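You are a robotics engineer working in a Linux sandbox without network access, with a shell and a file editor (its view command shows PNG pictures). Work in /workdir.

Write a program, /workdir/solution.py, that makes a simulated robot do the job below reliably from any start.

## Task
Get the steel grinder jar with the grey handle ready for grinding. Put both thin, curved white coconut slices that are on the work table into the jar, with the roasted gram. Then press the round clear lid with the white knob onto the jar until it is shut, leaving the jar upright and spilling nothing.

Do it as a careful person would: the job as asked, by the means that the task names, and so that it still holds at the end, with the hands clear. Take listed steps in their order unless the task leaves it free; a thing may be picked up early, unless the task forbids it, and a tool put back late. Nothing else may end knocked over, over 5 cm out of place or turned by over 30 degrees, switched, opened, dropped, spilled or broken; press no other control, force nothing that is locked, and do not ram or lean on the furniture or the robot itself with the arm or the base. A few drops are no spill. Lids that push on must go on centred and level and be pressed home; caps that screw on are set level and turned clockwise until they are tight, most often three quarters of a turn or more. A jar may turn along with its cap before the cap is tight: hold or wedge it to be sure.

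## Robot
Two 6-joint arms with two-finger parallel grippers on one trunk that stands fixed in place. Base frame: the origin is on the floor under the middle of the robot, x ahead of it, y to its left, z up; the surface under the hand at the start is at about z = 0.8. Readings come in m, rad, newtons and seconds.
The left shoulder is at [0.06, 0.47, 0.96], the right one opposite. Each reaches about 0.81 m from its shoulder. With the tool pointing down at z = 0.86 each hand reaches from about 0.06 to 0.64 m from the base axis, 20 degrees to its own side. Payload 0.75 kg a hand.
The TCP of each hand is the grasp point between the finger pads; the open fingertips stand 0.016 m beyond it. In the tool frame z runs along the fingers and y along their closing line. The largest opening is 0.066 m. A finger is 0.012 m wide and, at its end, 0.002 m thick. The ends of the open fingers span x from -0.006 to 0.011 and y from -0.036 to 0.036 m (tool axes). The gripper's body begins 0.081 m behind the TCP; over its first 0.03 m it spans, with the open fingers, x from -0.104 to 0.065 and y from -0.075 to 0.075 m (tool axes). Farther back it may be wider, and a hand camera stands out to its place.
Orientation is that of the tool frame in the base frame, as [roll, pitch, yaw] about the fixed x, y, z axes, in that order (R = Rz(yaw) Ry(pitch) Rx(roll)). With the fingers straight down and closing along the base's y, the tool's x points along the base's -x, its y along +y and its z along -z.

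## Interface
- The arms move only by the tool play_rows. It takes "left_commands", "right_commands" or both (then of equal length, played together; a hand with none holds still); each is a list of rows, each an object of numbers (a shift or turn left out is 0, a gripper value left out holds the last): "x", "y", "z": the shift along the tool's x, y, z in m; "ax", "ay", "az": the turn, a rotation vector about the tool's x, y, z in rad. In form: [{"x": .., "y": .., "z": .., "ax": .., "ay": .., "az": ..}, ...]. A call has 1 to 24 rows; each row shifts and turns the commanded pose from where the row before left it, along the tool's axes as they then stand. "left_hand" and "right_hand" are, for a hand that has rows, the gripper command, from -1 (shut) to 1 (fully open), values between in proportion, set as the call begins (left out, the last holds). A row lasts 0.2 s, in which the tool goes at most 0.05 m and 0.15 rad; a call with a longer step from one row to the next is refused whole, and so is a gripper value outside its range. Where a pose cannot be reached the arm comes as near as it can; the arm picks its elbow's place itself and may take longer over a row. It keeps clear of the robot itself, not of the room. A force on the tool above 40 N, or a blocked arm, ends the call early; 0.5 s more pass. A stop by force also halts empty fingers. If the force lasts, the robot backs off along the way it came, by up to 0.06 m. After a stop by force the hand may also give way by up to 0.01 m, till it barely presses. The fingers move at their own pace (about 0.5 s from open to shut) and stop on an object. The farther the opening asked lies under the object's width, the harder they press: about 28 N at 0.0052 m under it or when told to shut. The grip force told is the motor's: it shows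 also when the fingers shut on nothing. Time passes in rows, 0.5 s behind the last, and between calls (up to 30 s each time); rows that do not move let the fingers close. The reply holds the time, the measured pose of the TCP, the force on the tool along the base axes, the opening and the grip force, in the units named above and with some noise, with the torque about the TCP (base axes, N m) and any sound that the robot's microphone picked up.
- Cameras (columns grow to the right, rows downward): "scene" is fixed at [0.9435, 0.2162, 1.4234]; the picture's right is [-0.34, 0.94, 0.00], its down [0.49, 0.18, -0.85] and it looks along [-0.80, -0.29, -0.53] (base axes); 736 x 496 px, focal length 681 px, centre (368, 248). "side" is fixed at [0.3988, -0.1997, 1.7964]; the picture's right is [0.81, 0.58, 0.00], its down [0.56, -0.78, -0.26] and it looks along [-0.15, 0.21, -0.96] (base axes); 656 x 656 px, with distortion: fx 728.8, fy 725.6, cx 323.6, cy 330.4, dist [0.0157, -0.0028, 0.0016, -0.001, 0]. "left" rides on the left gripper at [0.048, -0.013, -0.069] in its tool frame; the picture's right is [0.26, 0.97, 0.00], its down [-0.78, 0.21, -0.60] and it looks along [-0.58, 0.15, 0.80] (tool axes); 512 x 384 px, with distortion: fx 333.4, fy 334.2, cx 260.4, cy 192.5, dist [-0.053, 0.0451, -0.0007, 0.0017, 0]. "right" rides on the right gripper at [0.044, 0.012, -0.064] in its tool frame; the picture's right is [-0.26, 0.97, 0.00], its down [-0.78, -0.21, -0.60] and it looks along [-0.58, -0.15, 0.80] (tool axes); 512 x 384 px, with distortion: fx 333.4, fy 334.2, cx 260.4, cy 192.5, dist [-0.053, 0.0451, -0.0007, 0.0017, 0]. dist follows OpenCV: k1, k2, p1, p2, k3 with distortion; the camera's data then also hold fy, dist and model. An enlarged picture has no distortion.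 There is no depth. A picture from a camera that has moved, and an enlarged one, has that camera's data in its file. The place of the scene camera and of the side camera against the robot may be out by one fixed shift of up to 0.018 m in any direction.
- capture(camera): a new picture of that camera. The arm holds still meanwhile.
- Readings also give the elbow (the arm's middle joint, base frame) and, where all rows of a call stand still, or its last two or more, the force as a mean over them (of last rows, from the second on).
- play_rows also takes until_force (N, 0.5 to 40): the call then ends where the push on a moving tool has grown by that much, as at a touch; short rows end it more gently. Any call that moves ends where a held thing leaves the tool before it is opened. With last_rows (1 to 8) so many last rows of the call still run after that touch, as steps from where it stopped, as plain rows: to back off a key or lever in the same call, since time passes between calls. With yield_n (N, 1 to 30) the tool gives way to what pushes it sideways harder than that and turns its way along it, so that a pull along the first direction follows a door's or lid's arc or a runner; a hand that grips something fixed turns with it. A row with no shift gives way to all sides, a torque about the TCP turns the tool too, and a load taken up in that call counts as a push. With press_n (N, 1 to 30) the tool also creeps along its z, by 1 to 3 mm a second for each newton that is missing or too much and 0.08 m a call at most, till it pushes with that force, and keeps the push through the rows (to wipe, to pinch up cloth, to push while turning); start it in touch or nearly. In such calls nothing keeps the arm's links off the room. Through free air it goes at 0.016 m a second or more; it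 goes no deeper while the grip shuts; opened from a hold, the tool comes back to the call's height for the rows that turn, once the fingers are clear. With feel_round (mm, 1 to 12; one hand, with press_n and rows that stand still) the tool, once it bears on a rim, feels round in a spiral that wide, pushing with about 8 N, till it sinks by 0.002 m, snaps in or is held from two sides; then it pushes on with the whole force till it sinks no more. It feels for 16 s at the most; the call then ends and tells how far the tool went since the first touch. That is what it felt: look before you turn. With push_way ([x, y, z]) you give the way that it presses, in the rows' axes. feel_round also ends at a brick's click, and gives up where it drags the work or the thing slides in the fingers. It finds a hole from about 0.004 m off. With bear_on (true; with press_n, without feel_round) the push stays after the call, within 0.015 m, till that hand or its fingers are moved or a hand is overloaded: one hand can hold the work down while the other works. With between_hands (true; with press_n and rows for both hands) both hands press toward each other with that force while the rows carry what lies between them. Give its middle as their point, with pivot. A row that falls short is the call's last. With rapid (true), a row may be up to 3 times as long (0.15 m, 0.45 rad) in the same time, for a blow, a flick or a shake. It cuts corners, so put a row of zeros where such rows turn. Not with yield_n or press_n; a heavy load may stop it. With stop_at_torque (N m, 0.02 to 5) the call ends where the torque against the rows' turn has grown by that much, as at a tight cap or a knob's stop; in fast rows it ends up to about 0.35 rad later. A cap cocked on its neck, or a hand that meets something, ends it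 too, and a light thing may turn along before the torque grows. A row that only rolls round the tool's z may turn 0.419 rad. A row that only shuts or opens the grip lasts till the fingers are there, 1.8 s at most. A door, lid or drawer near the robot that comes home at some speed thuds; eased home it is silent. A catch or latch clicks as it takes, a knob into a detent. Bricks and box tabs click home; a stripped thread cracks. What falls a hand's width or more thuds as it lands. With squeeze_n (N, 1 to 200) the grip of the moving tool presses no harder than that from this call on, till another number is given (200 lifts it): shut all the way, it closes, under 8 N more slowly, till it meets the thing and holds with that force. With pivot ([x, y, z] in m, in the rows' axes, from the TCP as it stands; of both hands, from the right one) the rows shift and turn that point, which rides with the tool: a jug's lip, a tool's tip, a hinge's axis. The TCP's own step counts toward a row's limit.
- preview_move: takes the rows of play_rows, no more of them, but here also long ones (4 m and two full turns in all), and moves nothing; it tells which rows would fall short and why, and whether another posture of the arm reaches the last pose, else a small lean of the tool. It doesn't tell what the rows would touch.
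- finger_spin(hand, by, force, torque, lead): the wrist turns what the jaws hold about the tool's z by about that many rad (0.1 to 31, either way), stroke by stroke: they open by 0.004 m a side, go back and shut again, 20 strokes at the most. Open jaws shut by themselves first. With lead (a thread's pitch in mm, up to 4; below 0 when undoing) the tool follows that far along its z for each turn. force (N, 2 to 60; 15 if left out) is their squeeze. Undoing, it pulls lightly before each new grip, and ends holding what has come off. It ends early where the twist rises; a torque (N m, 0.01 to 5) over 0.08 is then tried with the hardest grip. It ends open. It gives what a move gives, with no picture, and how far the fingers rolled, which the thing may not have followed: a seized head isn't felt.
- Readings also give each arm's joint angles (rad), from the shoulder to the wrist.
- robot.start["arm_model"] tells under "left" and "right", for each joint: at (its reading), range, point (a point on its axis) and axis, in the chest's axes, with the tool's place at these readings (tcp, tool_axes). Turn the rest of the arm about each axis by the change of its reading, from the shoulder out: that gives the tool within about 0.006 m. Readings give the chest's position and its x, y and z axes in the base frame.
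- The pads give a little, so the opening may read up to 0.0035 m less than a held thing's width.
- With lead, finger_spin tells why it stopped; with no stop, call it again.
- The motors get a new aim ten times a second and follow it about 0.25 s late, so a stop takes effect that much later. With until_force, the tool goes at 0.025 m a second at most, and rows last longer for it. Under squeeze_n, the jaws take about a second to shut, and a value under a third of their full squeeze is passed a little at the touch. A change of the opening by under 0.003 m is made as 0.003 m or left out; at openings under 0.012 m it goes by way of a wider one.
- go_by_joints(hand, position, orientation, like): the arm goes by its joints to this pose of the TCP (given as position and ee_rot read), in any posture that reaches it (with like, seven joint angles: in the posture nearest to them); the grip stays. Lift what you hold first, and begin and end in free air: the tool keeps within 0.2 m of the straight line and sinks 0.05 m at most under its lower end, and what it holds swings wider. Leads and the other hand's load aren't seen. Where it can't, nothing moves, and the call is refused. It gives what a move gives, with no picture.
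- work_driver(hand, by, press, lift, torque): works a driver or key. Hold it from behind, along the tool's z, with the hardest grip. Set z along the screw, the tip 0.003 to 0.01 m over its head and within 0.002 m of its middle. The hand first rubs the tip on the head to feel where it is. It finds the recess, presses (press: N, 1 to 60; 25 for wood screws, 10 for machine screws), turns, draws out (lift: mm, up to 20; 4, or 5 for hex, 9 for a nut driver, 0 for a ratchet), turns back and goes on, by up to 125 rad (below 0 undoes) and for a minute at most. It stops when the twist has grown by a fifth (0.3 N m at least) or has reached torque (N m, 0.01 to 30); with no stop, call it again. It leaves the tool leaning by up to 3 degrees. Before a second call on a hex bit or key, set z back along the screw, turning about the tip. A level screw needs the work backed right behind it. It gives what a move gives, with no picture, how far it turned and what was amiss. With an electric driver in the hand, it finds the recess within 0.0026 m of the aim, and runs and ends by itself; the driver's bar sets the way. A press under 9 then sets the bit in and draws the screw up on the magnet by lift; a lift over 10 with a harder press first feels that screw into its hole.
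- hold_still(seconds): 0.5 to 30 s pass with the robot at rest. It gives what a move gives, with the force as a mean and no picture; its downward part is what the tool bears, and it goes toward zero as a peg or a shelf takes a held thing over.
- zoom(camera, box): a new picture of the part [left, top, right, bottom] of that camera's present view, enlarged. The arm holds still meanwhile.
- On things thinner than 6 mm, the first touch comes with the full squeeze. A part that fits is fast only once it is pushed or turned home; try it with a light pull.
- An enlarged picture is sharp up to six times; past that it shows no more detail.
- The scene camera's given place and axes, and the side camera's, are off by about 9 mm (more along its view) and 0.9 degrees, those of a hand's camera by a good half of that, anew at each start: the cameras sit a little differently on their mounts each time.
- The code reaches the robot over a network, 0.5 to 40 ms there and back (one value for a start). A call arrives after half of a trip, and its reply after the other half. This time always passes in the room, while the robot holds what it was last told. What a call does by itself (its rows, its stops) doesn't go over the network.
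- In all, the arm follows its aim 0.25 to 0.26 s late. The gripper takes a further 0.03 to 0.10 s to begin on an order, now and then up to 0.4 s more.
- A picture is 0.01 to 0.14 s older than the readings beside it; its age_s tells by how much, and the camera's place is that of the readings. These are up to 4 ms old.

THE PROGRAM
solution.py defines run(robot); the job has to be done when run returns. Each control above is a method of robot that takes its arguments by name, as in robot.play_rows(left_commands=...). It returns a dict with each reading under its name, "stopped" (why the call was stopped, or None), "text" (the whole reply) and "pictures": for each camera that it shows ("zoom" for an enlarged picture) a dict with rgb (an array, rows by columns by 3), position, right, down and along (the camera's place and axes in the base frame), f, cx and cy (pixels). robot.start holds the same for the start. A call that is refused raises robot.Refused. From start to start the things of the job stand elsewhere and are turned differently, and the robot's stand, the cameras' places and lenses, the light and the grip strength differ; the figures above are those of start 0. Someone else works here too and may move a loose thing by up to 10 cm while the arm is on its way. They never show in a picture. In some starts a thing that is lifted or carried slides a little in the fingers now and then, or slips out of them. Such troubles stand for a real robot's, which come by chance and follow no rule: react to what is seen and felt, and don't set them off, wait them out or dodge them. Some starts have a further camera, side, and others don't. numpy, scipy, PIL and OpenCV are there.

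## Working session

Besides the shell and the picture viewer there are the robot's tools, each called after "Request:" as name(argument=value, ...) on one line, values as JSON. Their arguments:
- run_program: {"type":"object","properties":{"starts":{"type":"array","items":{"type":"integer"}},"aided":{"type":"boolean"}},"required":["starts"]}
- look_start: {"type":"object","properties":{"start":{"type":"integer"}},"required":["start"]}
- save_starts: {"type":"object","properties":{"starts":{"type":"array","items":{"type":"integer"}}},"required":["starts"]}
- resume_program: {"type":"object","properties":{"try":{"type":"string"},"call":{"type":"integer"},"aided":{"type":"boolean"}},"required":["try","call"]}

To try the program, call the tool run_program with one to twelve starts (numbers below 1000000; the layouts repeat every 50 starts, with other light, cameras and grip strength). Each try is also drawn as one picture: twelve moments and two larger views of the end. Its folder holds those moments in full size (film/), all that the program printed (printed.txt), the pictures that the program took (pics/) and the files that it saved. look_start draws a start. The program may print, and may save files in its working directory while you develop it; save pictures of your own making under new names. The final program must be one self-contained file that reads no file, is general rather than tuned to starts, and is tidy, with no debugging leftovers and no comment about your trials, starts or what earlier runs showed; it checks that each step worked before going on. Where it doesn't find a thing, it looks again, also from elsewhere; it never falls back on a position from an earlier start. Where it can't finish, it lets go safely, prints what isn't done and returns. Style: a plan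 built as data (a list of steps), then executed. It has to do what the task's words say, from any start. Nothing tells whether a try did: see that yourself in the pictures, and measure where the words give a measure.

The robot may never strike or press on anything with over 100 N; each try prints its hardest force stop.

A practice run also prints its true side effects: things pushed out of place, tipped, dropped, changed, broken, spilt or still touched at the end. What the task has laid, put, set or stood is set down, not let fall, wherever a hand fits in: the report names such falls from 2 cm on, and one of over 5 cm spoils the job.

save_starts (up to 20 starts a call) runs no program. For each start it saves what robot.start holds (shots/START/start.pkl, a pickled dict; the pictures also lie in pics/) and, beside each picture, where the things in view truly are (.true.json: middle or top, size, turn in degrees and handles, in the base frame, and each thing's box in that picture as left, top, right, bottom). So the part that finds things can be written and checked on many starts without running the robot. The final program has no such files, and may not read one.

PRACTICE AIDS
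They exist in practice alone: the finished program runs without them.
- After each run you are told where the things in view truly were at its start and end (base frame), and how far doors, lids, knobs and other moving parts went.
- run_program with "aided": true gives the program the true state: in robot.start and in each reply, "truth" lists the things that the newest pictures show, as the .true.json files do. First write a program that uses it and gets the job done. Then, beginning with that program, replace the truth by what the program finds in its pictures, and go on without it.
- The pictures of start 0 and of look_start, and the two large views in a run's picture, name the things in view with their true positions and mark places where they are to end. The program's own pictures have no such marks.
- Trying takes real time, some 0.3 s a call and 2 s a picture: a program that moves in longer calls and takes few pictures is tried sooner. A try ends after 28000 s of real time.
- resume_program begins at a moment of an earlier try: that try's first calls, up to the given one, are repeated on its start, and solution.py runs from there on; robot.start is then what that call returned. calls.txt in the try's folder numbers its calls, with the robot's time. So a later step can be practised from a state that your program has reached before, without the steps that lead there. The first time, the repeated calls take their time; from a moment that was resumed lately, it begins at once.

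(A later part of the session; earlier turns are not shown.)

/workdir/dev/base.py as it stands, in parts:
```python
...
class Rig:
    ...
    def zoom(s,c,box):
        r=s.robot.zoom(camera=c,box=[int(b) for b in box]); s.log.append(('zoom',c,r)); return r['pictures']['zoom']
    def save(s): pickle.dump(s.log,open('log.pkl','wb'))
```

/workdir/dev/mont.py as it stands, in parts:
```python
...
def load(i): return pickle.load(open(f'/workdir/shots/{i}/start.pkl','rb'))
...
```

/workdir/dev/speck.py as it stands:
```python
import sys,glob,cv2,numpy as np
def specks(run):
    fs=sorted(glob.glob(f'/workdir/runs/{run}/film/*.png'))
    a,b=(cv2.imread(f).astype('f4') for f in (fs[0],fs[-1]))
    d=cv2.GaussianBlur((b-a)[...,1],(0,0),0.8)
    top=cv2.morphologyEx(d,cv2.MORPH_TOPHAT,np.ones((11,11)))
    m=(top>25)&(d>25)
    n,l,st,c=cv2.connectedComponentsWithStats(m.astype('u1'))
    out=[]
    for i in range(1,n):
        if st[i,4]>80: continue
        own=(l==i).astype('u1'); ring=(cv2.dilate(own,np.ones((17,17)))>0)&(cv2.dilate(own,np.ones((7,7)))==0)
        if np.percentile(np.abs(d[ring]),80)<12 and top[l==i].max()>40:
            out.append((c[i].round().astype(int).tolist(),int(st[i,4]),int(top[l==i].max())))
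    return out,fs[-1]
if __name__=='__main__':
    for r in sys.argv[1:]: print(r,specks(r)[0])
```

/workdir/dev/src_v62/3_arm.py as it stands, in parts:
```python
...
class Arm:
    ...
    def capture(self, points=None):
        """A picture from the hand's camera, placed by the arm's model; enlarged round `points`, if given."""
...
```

```bash
cd /workdir && cp solution.py dev/final_v62.py && cat > solution.py <<'E'
import numpy as np
def run(robot):
    s=robot.start
    print(s['t'], s['right_position'], s['right_gripper_width'], s['right_wrist_force'], s['right_finger_force'])
    robot.capture(camera='scene')
    robot.zoom(camera='scene',box=[200,150,400,300])
    robot.capture(camera='right')
    r=robot.hold_still(seconds=2)
    r=robot.capture(camera='scene')
    for t in r.get('truth',[]): print(t)
E
python3 -c "
from PIL import Image
a=Image.open('runs/054_start41/pics/206_left.png');b=Image.open('runs/054_start41/pics/208_zoom.png');c=Image.open('runs/054_start41/pics/182_right.png');d=Image.open('runs/054_start41/pics/183_zoom.png')
o=Image.new('RGB',(1024,768))
for i,x in enumerate((c,d,a,b)): o.paste(x.resize((512,384)),((i%2)*512,(i//2)*384))
o.save('dev/a.png')"
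```

```text
(no output)
```

View /workdir/dev/a.png

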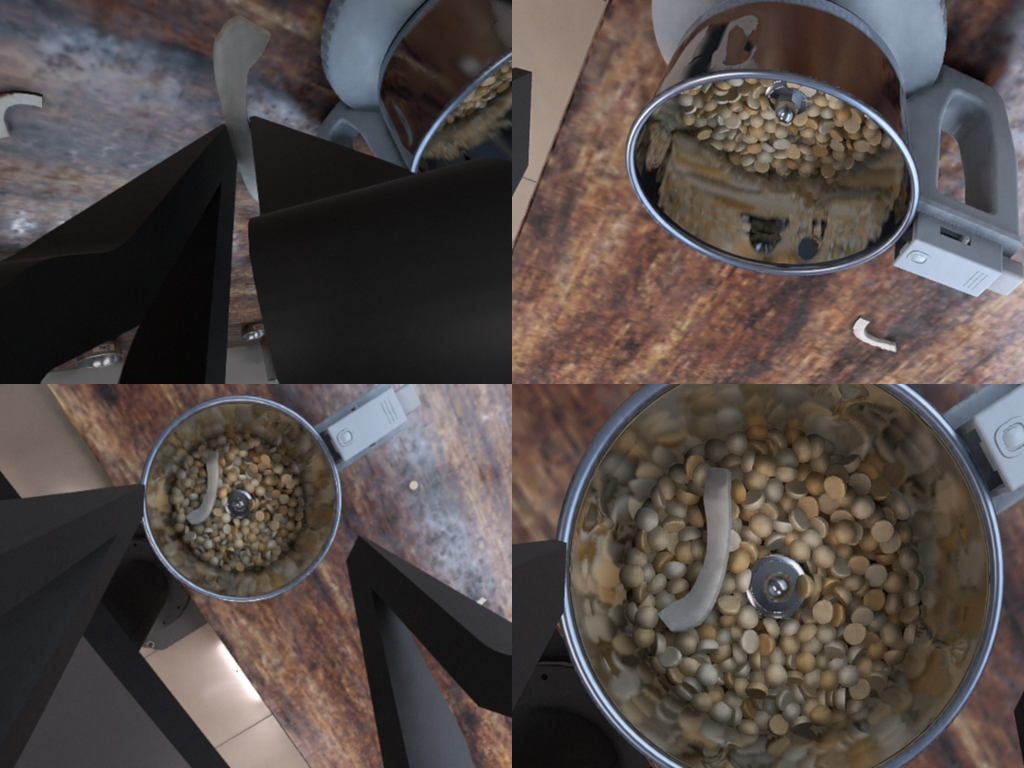

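Request:
resume_program(try="054_start41", call=159, aided=true)

```text
start 41: the program ran to its end; ended at 355 s after 5 calls; force stops 0; side effects: coconut is still touched; picture: runs/055_start41/film.png
truly, at the start (base frame, m): coconut slice middle [0.316, -0.082, 0.803], turned -177.0 degrees; grinder jar middle [0.363, 0.077, 0.856], turned -178.0 degrees; coconut slice middle [0.492, -0.132, 0.803], turned 170.0 degrees; lid latch middle [0.436, 0.078, 0.904], slid to 0.0 (shut 0.0, open 0.009); jar spindle middle [0.34, 0.076, 0.831], turned to -0.0 degrees (shut 0.0, open 360.0); grinder jar lid middle [0.44, 0.25, 0.823], turned -90.0 degrees
truly, at the end (base frame, m): coconut slice middle [0.331, 0.093, 0.871], turned 27.0 degrees; grinder jar middle [0.363, 0.077, 0.856], turned -178.0 degrees; coconut slice middle [0.492, -0.132, 0.803], turned 170.0 degrees; jar spindle middle [0.34, 0.076, 0.831], turned to -0.0 degrees (shut 0.0, open 360.0); lid latch middle [0.436, 0.078, 0.904], slid to 0.0 (shut 0.0, open 0.009); grinder jar lid middle [0.44, 0.25, 0.823], turned -90.0 degrees; tablespoon middle [0.671, -0.095, 0.809], turned -101.0 degrees
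truly, parts that move: lid latch slides from 0 (shut) to 9 (open) mm: 0 at the start, 0 to 0 on the way, 0 at the end; jar spindle turns from 0 (shut) to 360 (open) degrees: -0 at the start, -0 to -0 on the way, -0 at the end
352.0 [0.325, 0.1075, 0.8945] 0.0064 [10.3, 24.4, -1.1] 8.2
{'name': 'coconut slice', 'centre': [0.331, 0.093, 0.871], 'size': [0.052, 0.018, 0.01], 'yaw': 27.0, 'tilt': 9, 'foot_top_z': [0.863, 0.879]}
{'name': 'grinder jar', 'centre': [0.363, 0.077, 0.856], 'size': [0.177, 0.131, 0.112], 'yaw': -178.0, 'tilt': 0, 'foot_top_z': [0.8, 0.912], 'handles': [[0.443, 0.079, 0.855]]}
{'name': 'coconut slice', 'centre': [0.492, -0.132, 0.803], 'size': [0.043, 0.024, 0.005], 'yaw': 170.0, 'tilt': 8, 'foot_top_z': [0.797, 0.808]}
{'name': 'jar spindle', 'centre': [0.34, 0.076, 0.831], 'moves': 'turns', 'axis': [0.0, 0.0, 1.0], 'pivot': [0.34, 0.076, 0.8], 'now': -0.0, 'shut_open': [0.0, 360.0]}
{'name': 'lid latch', 'centre': [0.436, 0.078, 0.904], 'handles': [[0.451, 0.079, 0.903]], 'moves': 'slides', 'axis': [-1.0, -0.03, 0.0], 'now': 0.0, 'shut_open': [0.0, 0.009]}
{'name': 'grinder jar lid', 'centre': [0.44, 0.25, 0.823], 'size': [0.119, 0.119, 0.047], 'yaw': -90.0, 'tilt': 0, 'foot_top_z': [0.8, 0.847], 'handles': [[0.44, 0.25, 0.838]]}
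{'name': 'tablespoon', 'centre': [0.671, -0.095, 0.809], 'size': [0.19, 0.04, 0.018], 'yaw': -101.0, 'tilt': 0, 'foot_top_z': [0.8, 0.818]}
```

```bash
cd /workdir && ls runs/055_start41/pics | tail -12; python3 -c "
from PIL import Image
import glob
fs=sorted(glob.glob('runs/055_start41/pics/*.png'))[-4:]
print(fs)
o=Image.new('RGB',(1400,1000))
for i,f in enumerate(fs): o.paste(Image.open(f).resize((700,500)),((i%2)*700,(i//2)*500))
o.save('dev/a.png')"
```

```text
196_scene.json
196_scene.png
197_zoom.json
197_zoom.png
198_right.json
198_right.png
200_scene.json
200_scene.png
['runs/055_start41/pics/196_scene.png', 'runs/055_start41/pics/197_zoom.png', 'runs/055_start41/pics/198_right.png', 'runs/055_start41/pics/200_scene.png']
```

View /workdir/dev/a.png

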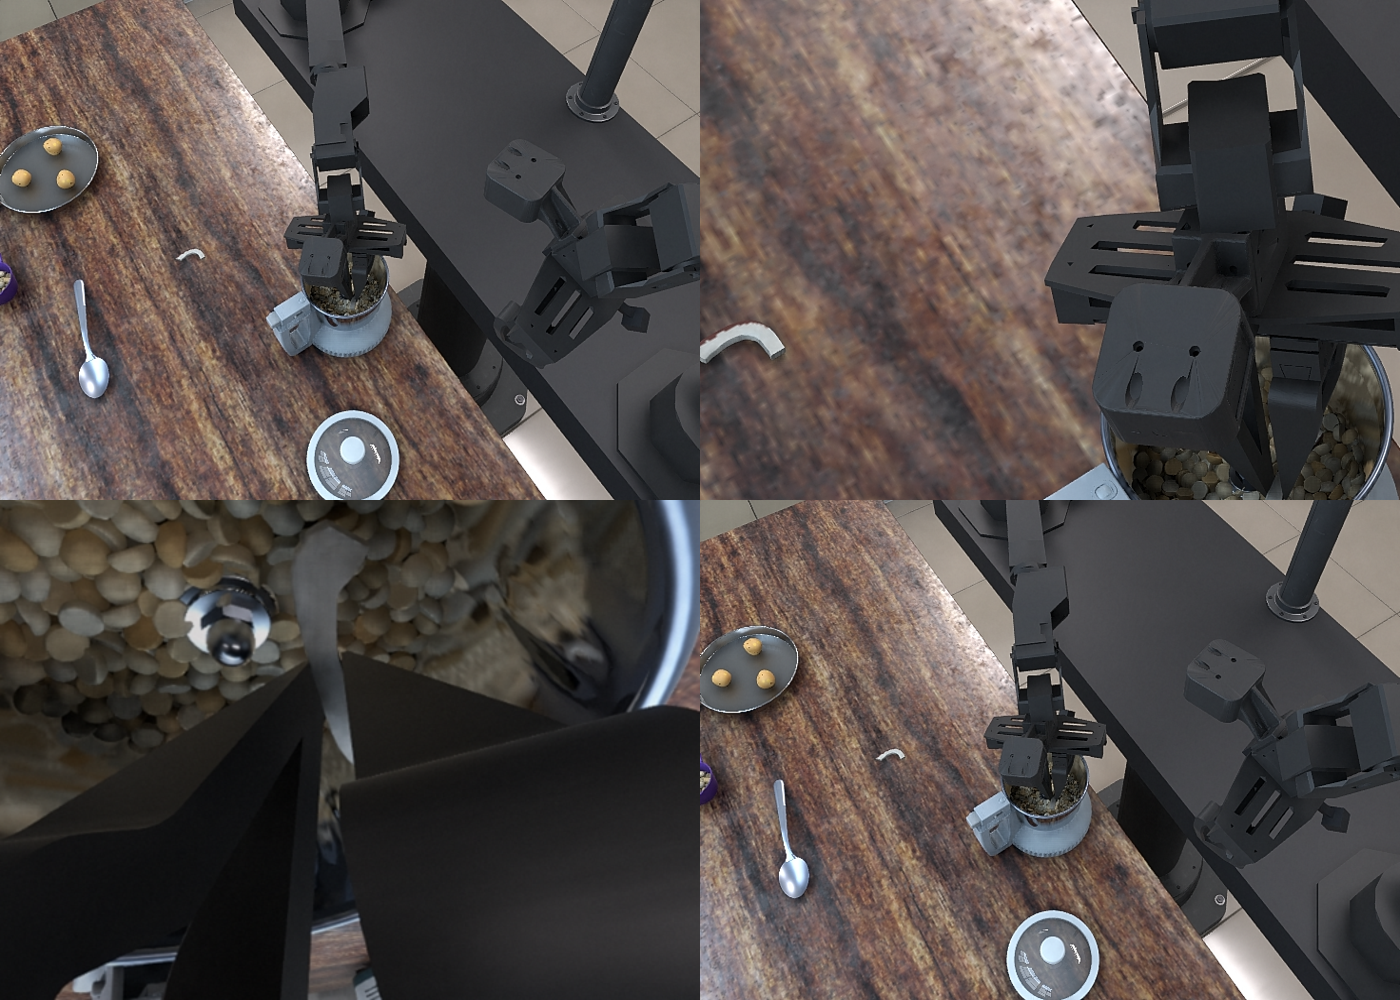

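```bash
cd /workdir && cat > dev/x1.py <<'E'
import numpy as np, cv2, glob, json
from scipy.spatial.transform import Rotation as Ro
def rows(s,shift,n):
    R=Ro.from_euler('xyz',s['right_ee_rot']).as_matrix(); d=R.T@np.array(shift)/n
    return [dict(x=d[0],y=d[1],z=d[2])]*n
def sl(r):
    return [(t['centre'],t['foot_top_z'],t['tilt']) for t in r.get('truth',[]) if t['name']=='coconut slice' and t['centre'][2]>.84]
def run(robot):
    C=json.load(open('/workdir/dev/x1.json')); k=len(glob.glob('/workdir/runs/*_start*'))-C['base']
    P=C['p'][k%len(C['p'])]; s=robot.start
    if any(P[:3]):
        s=robot.play_rows(right_commands=rows(s,np.array(P[:3])/1e3,6)+[{}]*2)
    if len(P)>3: robot.hold_still(seconds=P[3])
    if any(P[:3]) or len(P)>3 or C.get('before'): a=robot.capture(camera='right'); print('before',sl(a))
    s=robot.play_rows(right_commands=[{}]*5,squeeze_n=200,right_hand=2*.018/.066-1)
    b=robot.capture(camera='right')
    robot.play_rows(right_commands=rows(s,[0,0,.14],10))
    r=robot.capture(camera='scene')
    a0=cv2.imread('/workdir/runs/054_start41/pics/000_scene.png')[...,1].astype('f4')
    d=cv2.GaussianBlur(r['pictures']['scene']['rgb'][...,1]-a0,(0,0),.8); top=cv2.morphologyEx(d,cv2.MORPH_TOPHAT,np.ones((11,11)))
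    n,l,st,c=cv2.connectedComponentsWithStats(((top>25)&(d>25)).astype('u1')); out=[]
    for i in range(1,n):
        own=(l==i).astype('u1'); ring=(cv2.dilate(own,np.ones((17,17)))>0)&(cv2.dilate(own,np.ones((7,7)))==0)
        if st[i,4]<45 and np.percentile(np.abs(d[ring]),80)<14 and top[l==i].max()>70: out.append((c[i].round().tolist(),int(top[l==i].max())))
    print(k,P,'after',sl(b),'specks',out)
E
cp dev/x1.py solution.py; python3 - <<'E'
import json,glob
json.dump(dict(base=len(glob.glob('/workdir/runs/*_start*'))+1,p=[[0,0,0],[0,0,0,1.0],[0,0,-8]]),open('/workdir/dev/x1.json','w'))
E
```

```text
(no output)
```

Request:
resume_program(try="054_start41", call=159, aided=true)

```text
start 41: the program ran to its end; ended at 356 s after 4 calls; force stops 0; side effects: none; picture: runs/056_start41/film.png
truly, at the start (base frame, m): coconut slice middle [0.316, -0.082, 0.803], turned -177.0 degrees; grinder jar middle [0.363, 0.077, 0.856], turned -178.0 degrees; coconut slice middle [0.492, -0.132, 0.803], turned 170.0 degrees; lid latch middle [0.436, 0.078, 0.904], slid to 0.0 (shut 0.0, open 0.009); jar spindle middle [0.34, 0.076, 0.831], turned to -0.0 degrees (shut 0.0, open 360.0); grinder jar lid middle [0.44, 0.25, 0.823], turned -90.0 degrees
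truly, at the end (base frame, m): coconut slice middle [0.325, 0.097, 0.858], turned 31.0 degrees; grinder jar middle [0.363, 0.077, 0.856], turned -178.0 degrees; coconut slice middle [0.492, -0.132, 0.803], turned 170.0 degrees; lid latch middle [0.436, 0.078, 0.904], slid to 0.0 (shut 0.0, open 0.009); jar spindle middle [0.34, 0.076, 0.831], turned to 0.1 degrees (shut 0.0, open 360.0); grinder jar lid middle [0.44, 0.25, 0.823], turned -90.0 degrees; tablespoon middle [0.671, -0.095, 0.809], turned -101.0 degrees
truly, parts that move: lid latch slides from 0 (shut) to 9 (open) mm: 0 at the start, 0 to 0 on the way, 0 at the end; jar spindle turns from 0 (shut) to 360 (open) degrees: -0 at the start, -0 to 0.1 on the way, 0.1 at the end
0 [0, 0, 0] after [([0.325, 0.097, 0.858], [0.849, 0.868], 32)] specks [([244.0, 324.0], 183), ([364.0, 426.0], 95), ([398.0, 455.0], 134)]
```

Request:
resume_program(try="054_start41", call=159, aided=true)

```text
start 41: the program ran to its end; ended at 358 s after 6 calls; force stops 0; side effects: none; picture: runs/057_start41/film.png
truly, at the start (base frame, m): coconut slice middle [0.316, -0.082, 0.803], turned -177.0 degrees; grinder jar middle [0.363, 0.077, 0.856], turned -178.0 degrees; coconut slice middle [0.492, -0.132, 0.803], turned 170.0 degrees; lid latch middle [0.436, 0.078, 0.904], slid to 0.0 (shut 0.0, open 0.009); jar spindle middle [0.34, 0.076, 0.831], turned to -0.0 degrees (shut 0.0, open 360.0); grinder jar lid middle [0.44, 0.25, 0.823], turned -90.0 degrees
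truly, at the end (base frame, m): coconut slice middle [0.325, 0.097, 0.859], turned 31.0 degrees; grinder jar middle [0.363, 0.077, 0.856], turned -178.0 degrees; coconut slice middle [0.492, -0.132, 0.803], turned 170.0 degrees; lid latch middle [0.436, 0.078, 0.904], slid to 0.0 (shut 0.0, open 0.009); jar spindle middle [0.34, 0.076, 0.831], turned to 0.1 degrees (shut 0.0, open 360.0); grinder jar lid middle [0.44, 0.25, 0.823], turned -90.0 degrees; tablespoon middle [0.671, -0.095, 0.809], turned -101.0 degrees
truly, parts that move: lid latch slides from 0 (shut) to 9 (open) mm: 0 at the start, 0 to 0 on the way, 0 at the end; jar spindle turns from 0 (shut) to 360 (open) degrees: -0 at the start, -0 to 0.1 on the way, 0.1 at the end
before [([0.331, 0.093, 0.871], [0.863, 0.879], 9)]
1 [0, 0, 0, 1.0] after [([0.325, 0.097, 0.859], [0.85, 0.867], 24)] specks [([365.0, 426.0], 115), ([398.0, 455.0], 135)]
```

Request:
resume_program(try="054_start41", call=159, aided=true)

```text
start 41: the program ran to its end; ended at 358 s after 6 calls; force stops 0; side effects: none; picture: runs/058_start41/film.png
truly, at the start (base frame, m): coconut slice middle [0.316, -0.082, 0.803], turned -177.0 degrees; grinder jar middle [0.363, 0.077, 0.856], turned -178.0 degrees; coconut slice middle [0.492, -0.132, 0.803], turned 170.0 degrees; lid latch middle [0.436, 0.078, 0.904], slid to 0.0 (shut 0.0, open 0.009); jar spindle middle [0.34, 0.076, 0.831], turned to -0.0 degrees (shut 0.0, open 360.0); grinder jar lid middle [0.44, 0.25, 0.823], turned -90.0 degrees
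truly, at the end (base frame, m): coconut slice middle [0.324, 0.1, 0.858], turned 28.0 degrees; grinder jar middle [0.363, 0.077, 0.856], turned -178.0 degrees; coconut slice middle [0.492, -0.132, 0.803], turned 170.0 degrees; lid latch middle [0.436, 0.078, 0.904], slid to 0.0 (shut 0.0, open 0.009); jar spindle middle [0.34, 0.076, 0.831], turned to 0.1 degrees (shut 0.0, open 360.0); grinder jar lid middle [0.44, 0.25, 0.823], turned -90.0 degrees; tablespoon middle [0.671, -0.095, 0.809], turned -101.0 degrees
truly, parts that move: lid latch slides from 0 (shut) to 9 (open) mm: 0 at the start, 0 to 0 on the way, 0 at the end; jar spindle turns from 0 (shut) to 360 (open) degrees: -0 at the start, -0 to 0.1 on the way, 0.1 at the end
before [([0.331, 0.094, 0.869], [0.861, 0.877], 9)]
2 [0, 0, -8] after [([0.324, 0.1, 0.858], [0.848, 0.868], 30)] specks [([365.0, 426.0], 127), ([398.0, 455.0], 135)]
```

```bash
cd /workdir && python3 -c "
from PIL import Image
import glob
fs=sorted(glob.glob('runs/055_start41/pics/*right.png'))[-1:]+sorted(glob.glob('runs/056_start41/pics/*right.png'))[-1:]+sorted(glob.glob('runs/057_start41/pics/*right.png'))[-2:]+sorted(glob.glob('runs/058_start41/pics/*right.png'))[-2:]
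print(fs)
o=Image.new('RGB',(1536,1080))
for i,f in enumerate(fs): o.paste(Image.open(f).crop((0,0,512,240)).resize((768,360)).point(lambda v:min(255,v*1.6)),((i%2)*768,(i//2)*360))
o.save('dev/a.png')"
```

```text
['runs/055_start41/pics/198_right.png', 'runs/056_start41/pics/198_right.png', 'runs/057_start41/pics/198_right.png', 'runs/057_start41/pics/200_right.png', 'runs/058_start41/pics/198_right.png', 'runs/058_start41/pics/200_right.png']
```

View /workdir/dev/a.png

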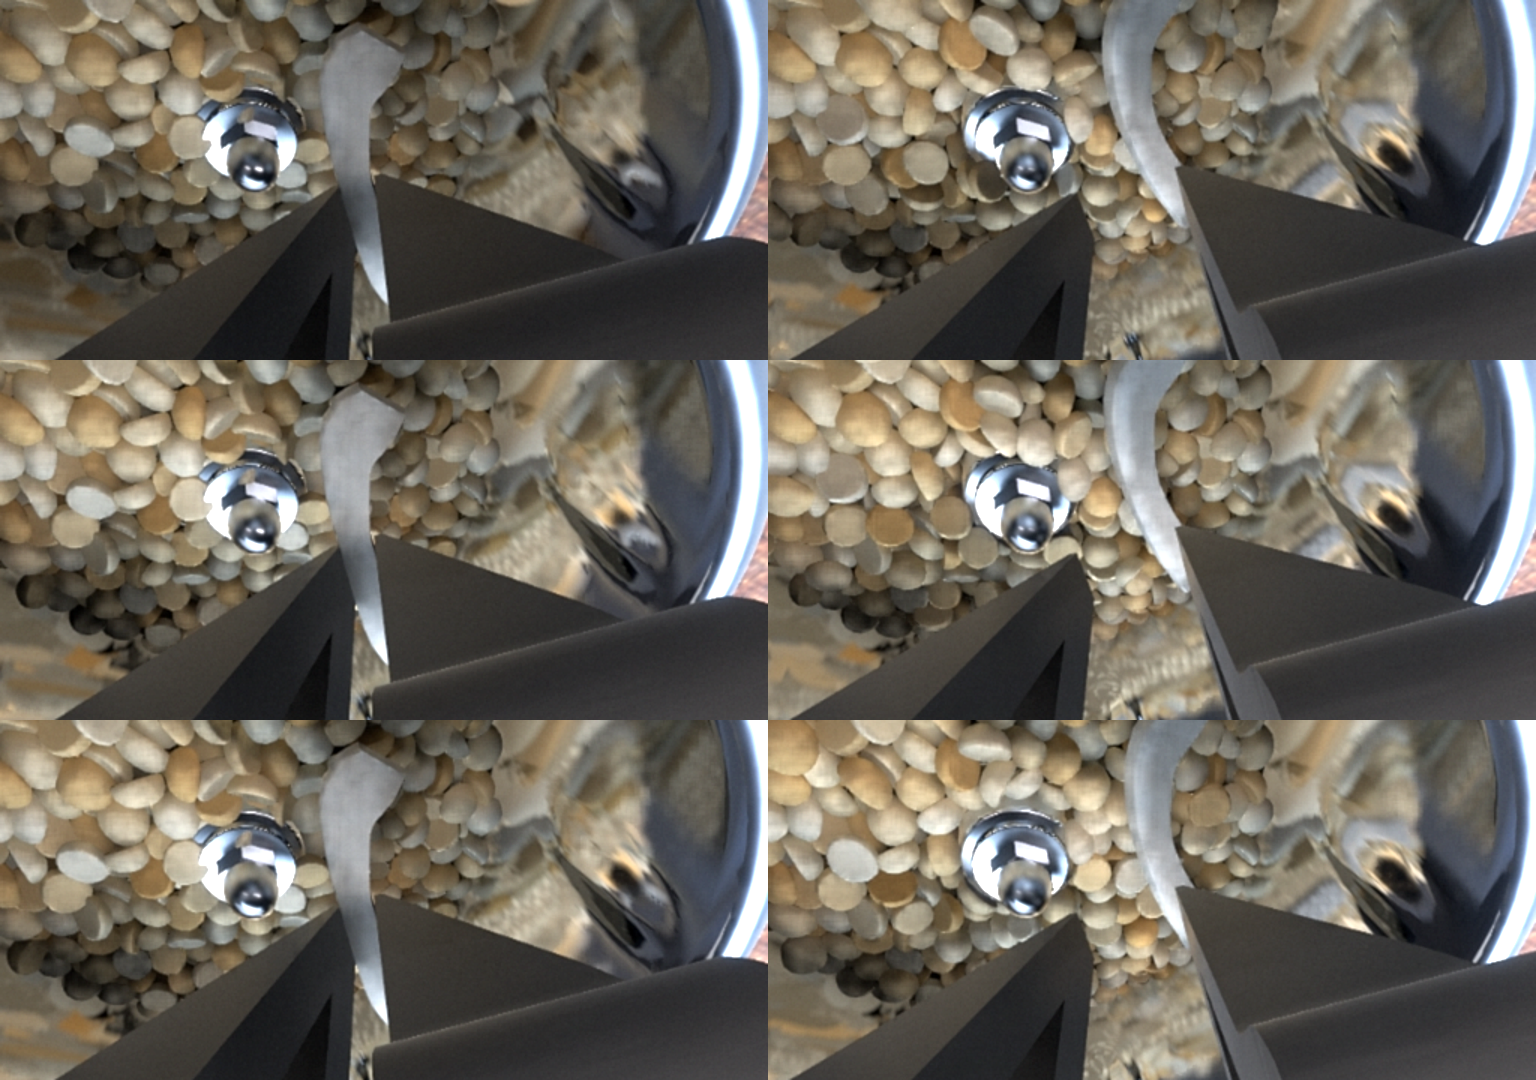

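```bash
cd /workdir && cat > dev/x2.py <<'E'
import numpy as np, cv2, glob, json
from scipy.spatial.transform import Rotation as Ro
def rows(s,shift,n):
    R=Ro.from_euler('xyz',s['right_ee_rot']).as_matrix(); d=R.T@np.array(shift)/n
    return [dict(x=d[0],y=d[1],z=d[2])]*n
def sl(r):
    return [(t['centre'],t['foot_top_z'],t['tilt']) for t in r.get('truth',[]) if t['name']=='coconut slice' and t['centre'][2]>.84]
def run(robot):
    s=robot.start
    robot.capture(camera='right')
    for d in (9,3,3,3,3,3):
        s=robot.play_rows(right_commands=rows(s,[0,0,-d/1e3],6)+[{}]*2)
        a=robot.capture(camera='right'); print(s['right_position'],s['right_wrist_force'],sl(a))
    s=robot.play_rows(right_commands=[{}]*5,squeeze_n=200,right_hand=2*.014/.066-1)
    b=robot.capture(camera='right'); print(sl(b))
    robot.play_rows(right_commands=rows(s,[0,0,.14],20))
    r=robot.capture(camera='scene')
E
cp dev/x2.py solution.py
```

```text
(no output)
```

Request:
resume_program(try="054_start41", call=159, aided=true)

```text
start 41: the program ran to its end; ended at 371 s after 17 calls; force stops 0; side effects: none; picture: runs/059_start41/film.png
truly, at the start (base frame, m): coconut slice middle [0.316, -0.082, 0.803], turned -177.0 degrees; grinder jar middle [0.363, 0.077, 0.856], turned -178.0 degrees; coconut slice middle [0.492, -0.132, 0.803], turned 170.0 degrees; lid latch middle [0.436, 0.078, 0.904], slid to 0.0 (shut 0.0, open 0.009); jar spindle middle [0.34, 0.076, 0.831], turned to -0.0 degrees (shut 0.0, open 360.0); grinder jar lid middle [0.44, 0.25, 0.823], turned -90.0 degrees
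truly, at the end (base frame, m): coconut slice middle [0.324, 0.098, 0.858], turned 3.0 degrees; grinder jar middle [0.363, 0.076, 0.856], turned -178.0 degrees; coconut slice middle [0.492, -0.132, 0.803], turned 170.0 degrees; lid latch middle [0.436, 0.078, 0.904], slid to 0.0 (shut 0.0, open 0.009); jar spindle middle [0.34, 0.075, 0.831], turned to -0.4 degrees (shut 0.0, open 360.0); grinder jar lid middle [0.44, 0.25, 0.823], turned -90.0 degrees; tablespoon middle [0.671, -0.095, 0.809], turned -101.0 degrees
truly, parts that move: lid latch slides from 0 (shut) to 9 (open) mm: 0 at the start, 0 to 0 on the way, 0 at the end; jar spindle turns from 0 (shut) to 360 (open) degrees: -0 at the start, -0.4 to -0 on the way, -0.4 at the end
[0.3252, 0.1081, 0.8913] [6.1, 14.5, 0.1] [([0.331, 0.094, 0.868], [0.86, 0.876], 9)]
[0.3254, 0.1084, 0.8915] [4.0, 10.1, 0.2] [([0.331, 0.094, 0.868], [0.86, 0.876], 9)]
[0.3254, 0.1088, 0.8899] [6.9, 15.2, 2.1] [([0.331, 0.095, 0.867], [0.858, 0.875], 9)]
[0.3255, 0.1089, 0.8882] [4.7, 10.4, 1.3] [([0.332, 0.095, 0.865], [0.857, 0.874], 9)]
[0.326, 0.1092, 0.8881] [-1.3, -2.9, -0.4] [([0.332, 0.095, 0.865], [0.856, 0.873], 10)]
[0.3257, 0.1085, 0.8862] [6.3, 12.6, 3.7] [([0.332, 0.095, 0.863], [0.854, 0.871], 10)]
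[([0.325, 0.098, 0.859], [0.851, 0.867], 15)]
```

```bash
cd /workdir && python3 -c "
from PIL import Image
import glob
fs=sorted(glob.glob('runs/059_start41/pics/*right.png'))[-8:]
o=Image.new('RGB',(1280,1200))
for i,f in enumerate(fs): o.paste(Image.open(f).crop((0,0,512,240)).resize((640,300)).point(lambda v:min(255,v*1.6)),((i%2)*640,(i//2)*300))
o.save('dev/a.png')"; python3 dev/speck.py 059_start41
```

```text
059_start41 [([316, 343], 17, 91)]
```

View /workdir/dev/a.png

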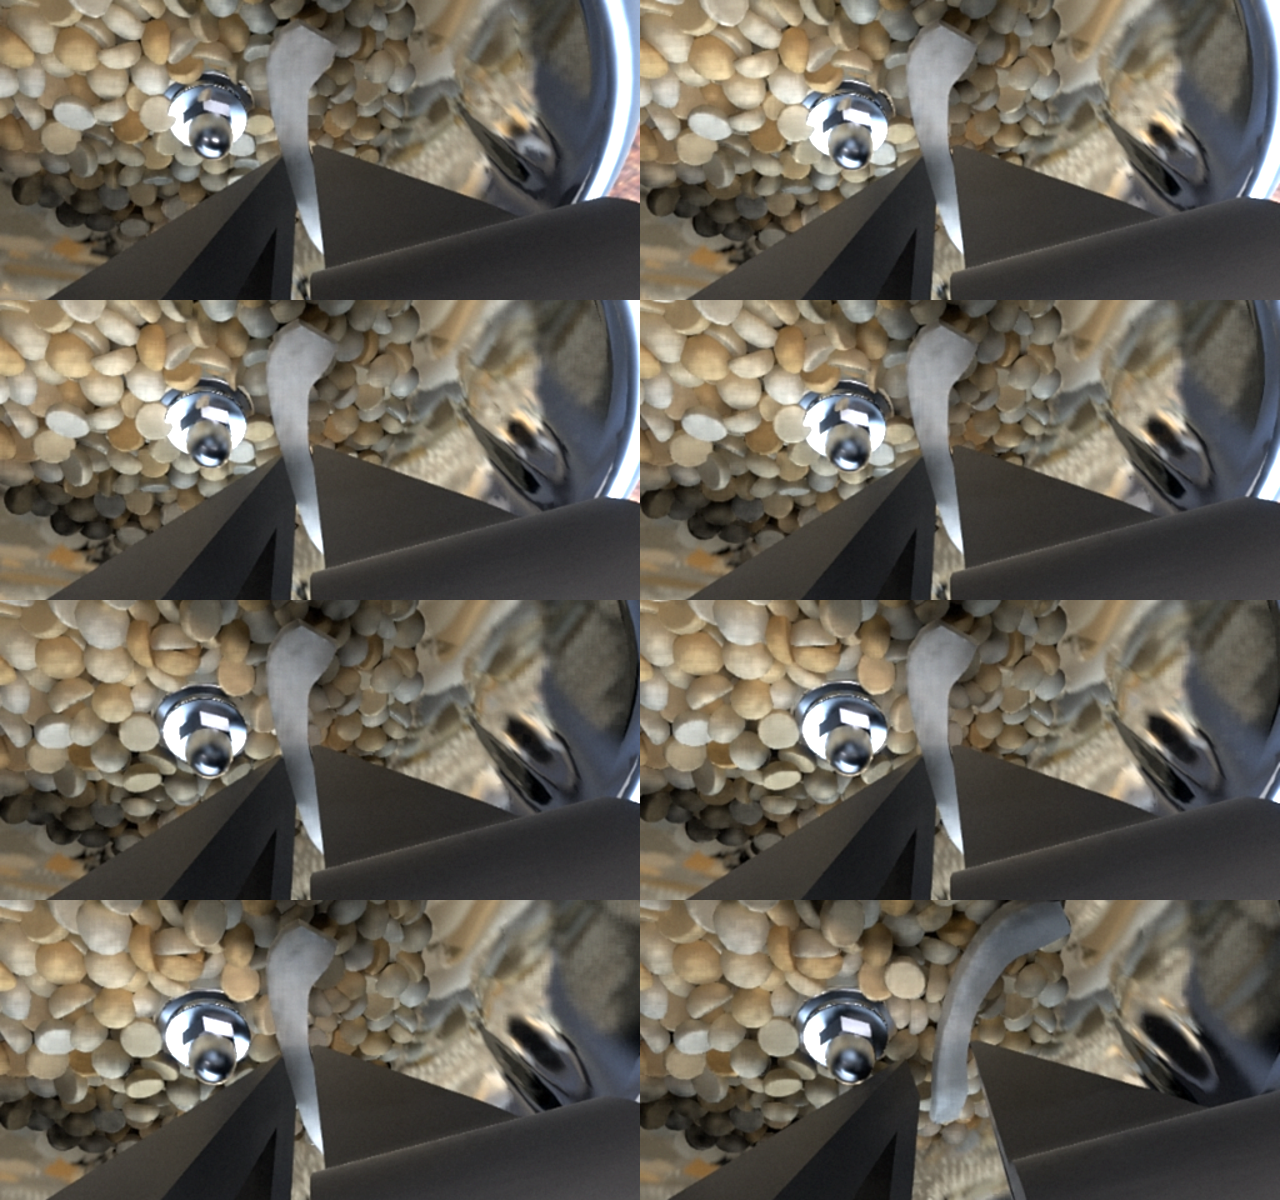

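```bash
cd /workdir && python3 - <<'E'
import glob,cv2,numpy as np
for run,(x,y) in (('037_start14',(361,305)),('037_start29',(397,261)),('037_start27',(309,264)),('049_start4',(378,218)),('052_start30',(196,284)),('054_start37',(401,388)),('054_start41',(220,261))):
    fs=sorted(glob.glob(f'runs/{run}/film/*.png'))
    v=[]
    for f in fs:
        g=cv2.imread(f)[...,1].astype('f4'); v.append((f.split('_')[-1][:-4],int(g[y-1:y+2,x-1:x+2].mean()-np.median(g[y-8:y+9,x-8:x+9]))))
    print(run,v)
E
for r in 037_start14 037_start29 037_start27 049_start4; do echo $r; grep -h " laid\| count \|released" runs/$r/log.txt | cut -c1-80; done; for r in 052_start30 054_start37; do echo $r; ls runs/$r/pics/*zoom.png | xargs -n1 basename | tr '\n' ' '; grep zoom runs/$r/calls.txt | tr '\n' ';'; echo; done
```

```text
037_start14 [('0s', -5), ('24s', -4), ('49s', -4), ('85s', -3), ('123s', -4), ('154s', -3), ('200s', -5), ('255s', -3), ('319s', -3), ('445s', 128), ('551s', 129), ('653s', 128)]
037_start29 [('0s', 0), ('19s', 0), ('41s', 0), ('61s', 0), ('80s', 0), ('100s', 0), ('139s', 0), ('167s', 0), ('201s', 112), ('238s', 115), ('297s', 110), ('335s', 125)]
037_start27 [('0s', 3), ('35s', 5), ('84s', 5), ('138s', 5), ('221s', 5), ('313s', 4), ('488s', 92), ('679s', 91), ('842s', 91), ('995s', 90), ('1236s', 91), ('1404s', 96)]
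049_start4 [('0s', 0), ('25s', 0), ('50s', 0), ('75s', 0), ('100s', 0), ('139s', 0), ('164s', 0), ('212s', 0), ('275s', 0), ('347s', 0), ('432s', 118), ('510s', 120)]
052_start30 [('0s', -11), ('25s', -11), ('50s', -11), ('69s', -10), ('92s', -11), ('132s', -10), ('168s', -10), ('210s', 0), ('266s', 66), ('320s', 67), ('401s', 65), ('483s', 94)]
054_start37 [('0s', -6), ('36s', -8), ('75s', -7), ('138s', -7), ('206s', -8), ('286s', -6), ('404s', -7), ('571s', -8), ('748s', -7), ('926s', -7), ('1084s', 120), ('1235s', 130)]
054_start41 [('0s', -5), ('25s', -6), ('49s', -6), ('74s', -5), ('99s', -6), ('139s', -5), ('175s', -6), ('225s', -5), ('287s', -5), ('355s', 135), ('441s', 140), ('533s', 145)]
037_start14
 336.0 #155 count 1 425.0
 509.5 #232 count 1 420.0
 573.9 #281 count 2 662.5
037_start29
 190.3 #89 count 1 385.0
 267.2 #145 count 2 745.0
037_start27
 310.8 #131 count 0 0.0
 368.9 #173 count 1 357.5
 507.3 #225 count 1 362.5
 642.8 #274 count 1 360.0
 809.1 #338 count 1 362.5
 946.7 #388 count 1 367.5
1083.5 #438 count 1 362.5
1249.0 #501 count 1 372.5
1386.8 #552 count 1 365.0
049_start4
 357.8 #163 laid [-0.9  0.5 83. ] cost 3.4
 361.8 #168 count 1
 420.8 #206 laid [-1.  0. 83.] cost 0.8
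 425.9 #211 count 2
052_start30
066_zoom.png 091_zoom.png 113_zoom.png 114_zoom.png 123_zoom.png 150_zoom.png 216_zoom.png 217_zoom.png 227_zoom.png 250_zoom.png 252_zoom.png 256_zoom.png 259_zoom.png 269_zoom.png 281_zoom.png 48 132.4 s zoom;69 158.9 s zoom;88 190.1 s zoom;89 190.1 s zoom;97 202.4 s zoom;121 244.2 s zoom;179 392.1 s zoom;180 392.2 s zoom;189 408.6 s zoom;211 437.1 s zoom;213 437.3 s zoom;217 440.3 s zoom;220 441.7 s zoom;229 449.3 s zoom;241 466.4 s zoom;
054_start37
066_zoom.png 144_zoom.png 240_zoom.png 330_zoom.png 399_zoom.png 486_zoom.png 511_zoom.png 535_zoom.png 536_zoom.png 546_zoom.png 567_zoom.png 588_zoom.png 589_zoom.png 598_zoom.png 617_zoom.png 619_zoom.png 624_zoom.png 627_zoom.png 635_zoom.png 648_zoom.png 48 126.2 s zoom;113 281.6 s zoom;200 467.9 s zoom;284 644.5 s zoom;349 800.6 s zoom;432 978.4 s zoom;457 1018.5 s zoom;480 1059.3 s zoom;481 1059.4 s zoom;491 1082.6 s zoom;511 1112.6 s zoom;531 1145.4 s zoom;532 1145.5 s zoom;541 1164.8 s zoom;560 1188.9 s zoom;562 1189.2 s zoom;567 1192.5 s zoom;570 1193.9 s zoom;578 1200.5 s zoom;590 1219.6 s zoom;
```

```bash
cd /workdir && python3 -c "
from PIL import Image
import glob
fs=[sorted(glob.glob(f'runs/{r}_start41/pics/*scene.png'))[-1] for r in ('056','057','058','059')]
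o=Image.new('RGB',(1472,992))
for i,f in enumerate(fs): o.paste(Image.open(f),((i%2)*736,(i//2)*496))
o.save('dev/a.png')"
```

```text
(no output)
```

View /workdir/dev/a.png

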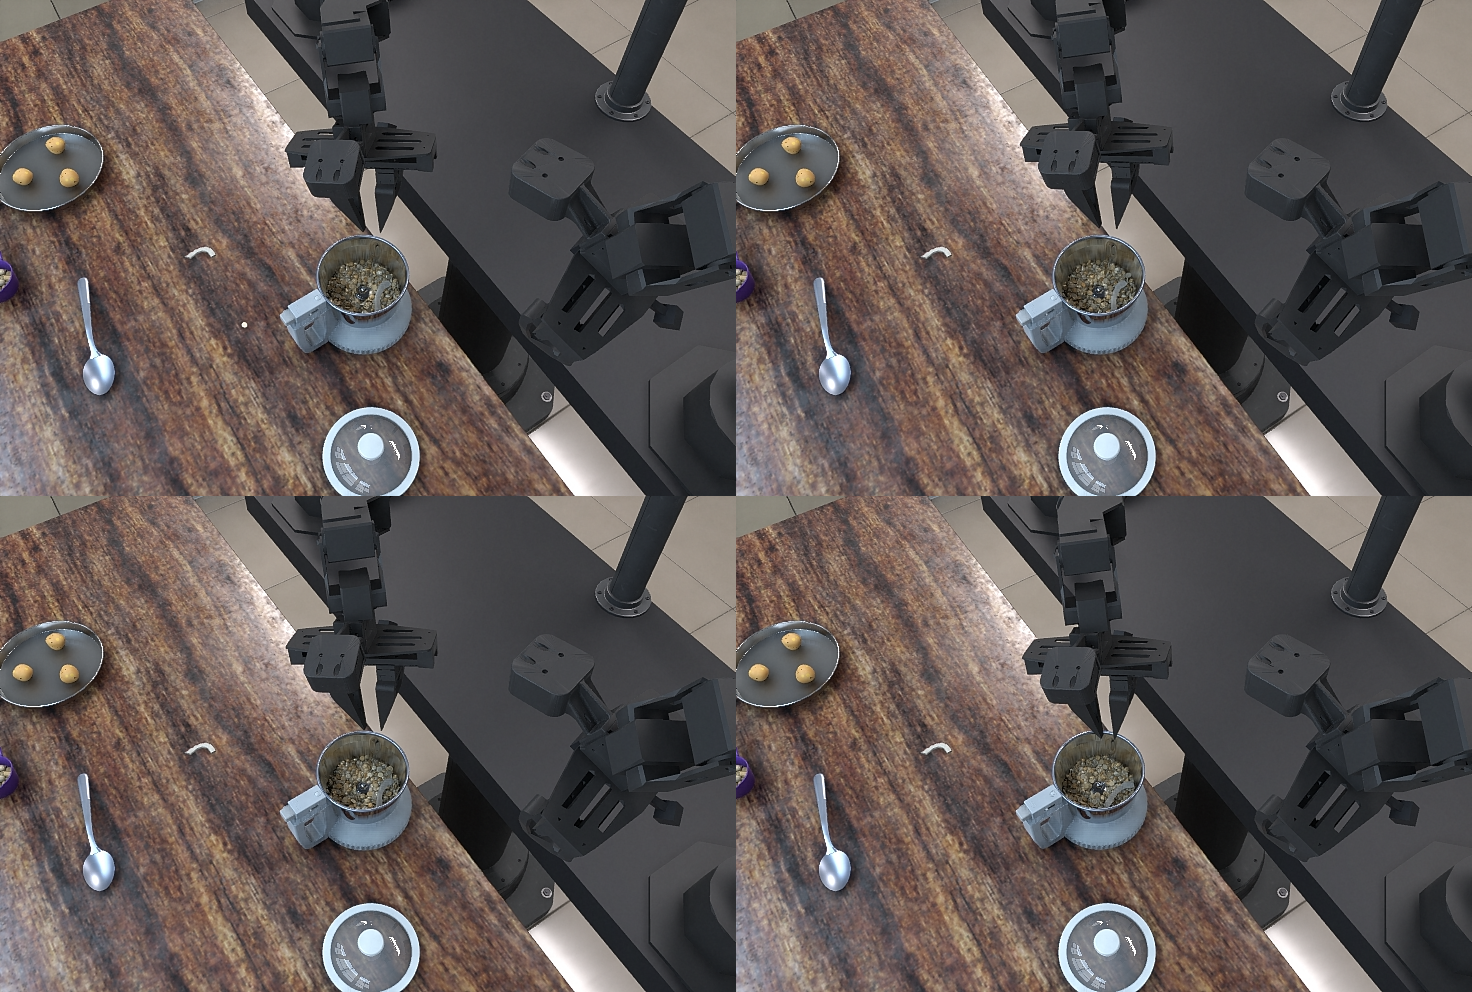

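```bash
cd /workdir && python3 - <<'E'
s=open('dev/x1.py').read()
a=s.index("    if any(P[:3]):"); b=s.index("    s=robot.play_rows(right_commands=[{}]*5,squeeze")
s=s[:a]+"""    robot.hold_still(seconds=P[1])
    if P[0]: s=robot.play_rows(right_commands=rows(s,[0,0,-P[0]/1e3],20)+[{}]*4)
"""+s[b:]
s=s.replace("    b=robot.capture(camera='right')\n","").replace("sl(b)","sl(r)").replace("2*.018/.066-1","2*(.014 if P[0] else .018)/.066-1")
s=s.replace("and top[l==i].max()>70:","and top[l==i].max()>70 and np.hypot(*(c[i]-[371,455]))>50:")
open('dev/x1.py','w').write(s)
import json,glob
json.dump(dict(base=len(glob.glob('/workdir/runs/*_start*'))+1,p=[[d,.5+.13*i] for i in range(8) for d in (0,24)]),open('/workdir/dev/x1.json','w'))
E
cp dev/x1.py solution.py
```

```text
(no output)
```

Request:
resume_program(try="054_start41", call=159, aided=true)

```text
start 41: the program ran to its end; ended at 357 s after 4 calls; force stops 0; side effects: none; picture: runs/060_start41/film.png
truly, at the start (base frame, m): coconut slice middle [0.316, -0.082, 0.803], turned -177.0 degrees; grinder jar middle [0.363, 0.077, 0.856], turned -178.0 degrees; coconut slice middle [0.492, -0.132, 0.803], turned 170.0 degrees; lid latch middle [0.436, 0.078, 0.904], slid to 0.0 (shut 0.0, open 0.009); jar spindle middle [0.34, 0.076, 0.831], turned to -0.0 degrees (shut 0.0, open 360.0); grinder jar lid middle [0.44, 0.25, 0.823], turned -90.0 degrees
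truly, at the end (base frame, m): coconut slice middle [0.324, 0.098, 0.858], turned 35.0 degrees; grinder jar middle [0.363, 0.077, 0.856], turned -178.0 degrees; coconut slice middle [0.492, -0.132, 0.803], turned 170.0 degrees; lid latch middle [0.436, 0.078, 0.904], slid to 0.0 (shut 0.0, open 0.009); jar spindle middle [0.34, 0.076, 0.831], turned to 0.1 degrees (shut 0.0, open 360.0); grinder jar lid middle [0.44, 0.25, 0.823], turned -90.0 degrees; tablespoon middle [0.671, -0.095, 0.809], turned -101.0 degrees
truly, parts that move: lid latch slides from 0 (shut) to 9 (open) mm: 0 at the start, 0 to 0 on the way, 0 at the end; jar spindle turns from 0 (shut) to 360 (open) degrees: -0 at the start, -0 to 0.1 on the way, 0.1 at the end
0 [0, 0.5] after [([0.324, 0.098, 0.858], [0.849, 0.868], 24)] specks []
```

Request:
resume_program(try="054_start41", call=159, aided=true)

```text
start 41: the program ran to its end; ended at 363 s after 5 calls; force stops 0; side effects: none; picture: runs/061_start41/film.png
truly, at the start (base frame, m): coconut slice middle [0.316, -0.082, 0.803], turned -177.0 degrees; grinder jar middle [0.363, 0.077, 0.856], turned -178.0 degrees; coconut slice middle [0.492, -0.132, 0.803], turned 170.0 degrees; lid latch middle [0.436, 0.078, 0.904], slid to 0.0 (shut 0.0, open 0.009); jar spindle middle [0.34, 0.076, 0.831], turned to -0.0 degrees (shut 0.0, open 360.0); grinder jar lid middle [0.44, 0.25, 0.823], turned -90.0 degrees
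truly, at the end (base frame, m): coconut slice middle [0.33, 0.1, 0.859], turned 18.0 degrees; grinder jar middle [0.363, 0.076, 0.856], turned -178.0 degrees; coconut slice middle [0.492, -0.132, 0.803], turned 170.0 degrees; lid latch middle [0.436, 0.078, 0.904], slid to 0.0 (shut 0.0, open 0.009); jar spindle middle [0.34, 0.076, 0.831], turned to 0.1 degrees (shut 0.0, open 360.0); grinder jar lid middle [0.44, 0.25, 0.823], turned -90.0 degrees; tablespoon middle [0.671, -0.095, 0.809], turned -101.0 degrees
truly, parts that move: lid latch slides from 0 (shut) to 9 (open) mm: 0 at the start, 0 to 0 on the way, 0 at the end; jar spindle turns from 0 (shut) to 360 (open) degrees: -0 at the start, -0 to 0.1 on the way, 0.1 at the end
1 [24, 0.5] after [([0.33, 0.1, 0.859], [0.849, 0.869], 40)] specks []
```

Request:
resume_program(try="054_start41", call=159, aided=true)

```text
start 41: the program ran to its end; ended at 357 s after 4 calls; force stops 0; side effects: none; picture: runs/062_start41/film.png
truly, at the start (base frame, m): coconut slice middle [0.316, -0.082, 0.803], turned -177.0 degrees; grinder jar middle [0.363, 0.077, 0.856], turned -178.0 degrees; coconut slice middle [0.492, -0.132, 0.803], turned 170.0 degrees; lid latch middle [0.436, 0.078, 0.904], slid to 0.0 (shut 0.0, open 0.009); jar spindle middle [0.34, 0.076, 0.831], turned to -0.0 degrees (shut 0.0, open 360.0); grinder jar lid middle [0.44, 0.25, 0.823], turned -90.0 degrees
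truly, at the end (base frame, m): coconut slice middle [0.324, 0.097, 0.858], turned 33.0 degrees; grinder jar middle [0.363, 0.077, 0.856], turned -178.0 degrees; coconut slice middle [0.492, -0.132, 0.803], turned 170.0 degrees; lid latch middle [0.436, 0.078, 0.904], slid to 0.0 (shut 0.0, open 0.009); jar spindle middle [0.34, 0.076, 0.831], turned to 0.0 degrees (shut 0.0, open 360.0); grinder jar lid middle [0.44, 0.25, 0.823], turned -90.0 degrees; tablespoon middle [0.671, -0.095, 0.809], turned -101.0 degrees
truly, parts that move: lid latch slides from 0 (shut) to 9 (open) mm: 0 at the start, 0 to 0 on the way, 0 at the end; jar spindle turns from 0 (shut) to 360 (open) degrees: -0 at the start, -0 to -0 on the way, 0 at the end
2 [0, 0.63] after [([0.324, 0.097, 0.858], [0.848, 0.868], 24)] specks []
```

Request:
resume_program(try="054_start41", call=159, aided=true)

```text
start 41: the program ran to its end; ended at 363 s after 5 calls; force stops 0; side effects: none; picture: runs/063_start41/film.png
truly, at the start (base frame, m): coconut slice middle [0.316, -0.082, 0.803], turned -177.0 degrees; grinder jar middle [0.363, 0.077, 0.856], turned -178.0 degrees; coconut slice middle [0.492, -0.132, 0.803], turned 170.0 degrees; lid latch middle [0.436, 0.078, 0.904], slid to 0.0 (shut 0.0, open 0.009); jar spindle middle [0.34, 0.076, 0.831], turned to -0.0 degrees (shut 0.0, open 360.0); grinder jar lid middle [0.44, 0.25, 0.823], turned -90.0 degrees
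truly, at the end (base frame, m): coconut slice middle [0.33, 0.1, 0.859], turned 27.0 degrees; grinder jar middle [0.363, 0.076, 0.856], turned -178.0 degrees; coconut slice middle [0.492, -0.132, 0.803], turned 170.0 degrees; lid latch middle [0.436, 0.078, 0.904], slid to 0.0 (shut 0.0, open 0.009); jar spindle middle [0.34, 0.076, 0.831], turned to 0.2 degrees (shut 0.0, open 360.0); grinder jar lid middle [0.44, 0.25, 0.823], turned -90.0 degrees; tablespoon middle [0.671, -0.095, 0.809], turned -101.0 degrees
truly, parts that move: lid latch slides from 0 (shut) to 9 (open) mm: 0 at the start, 0 to 0 on the way, 0 at the end; jar spindle turns from 0 (shut) to 360 (open) degrees: -0 at the start, -0 to 0.2 on the way, 0.2 at the end
3 [24, 0.63] after [([0.33, 0.1, 0.859], [0.849, 0.868], 34)] specks [([165.0, 334.0], 118)]
```

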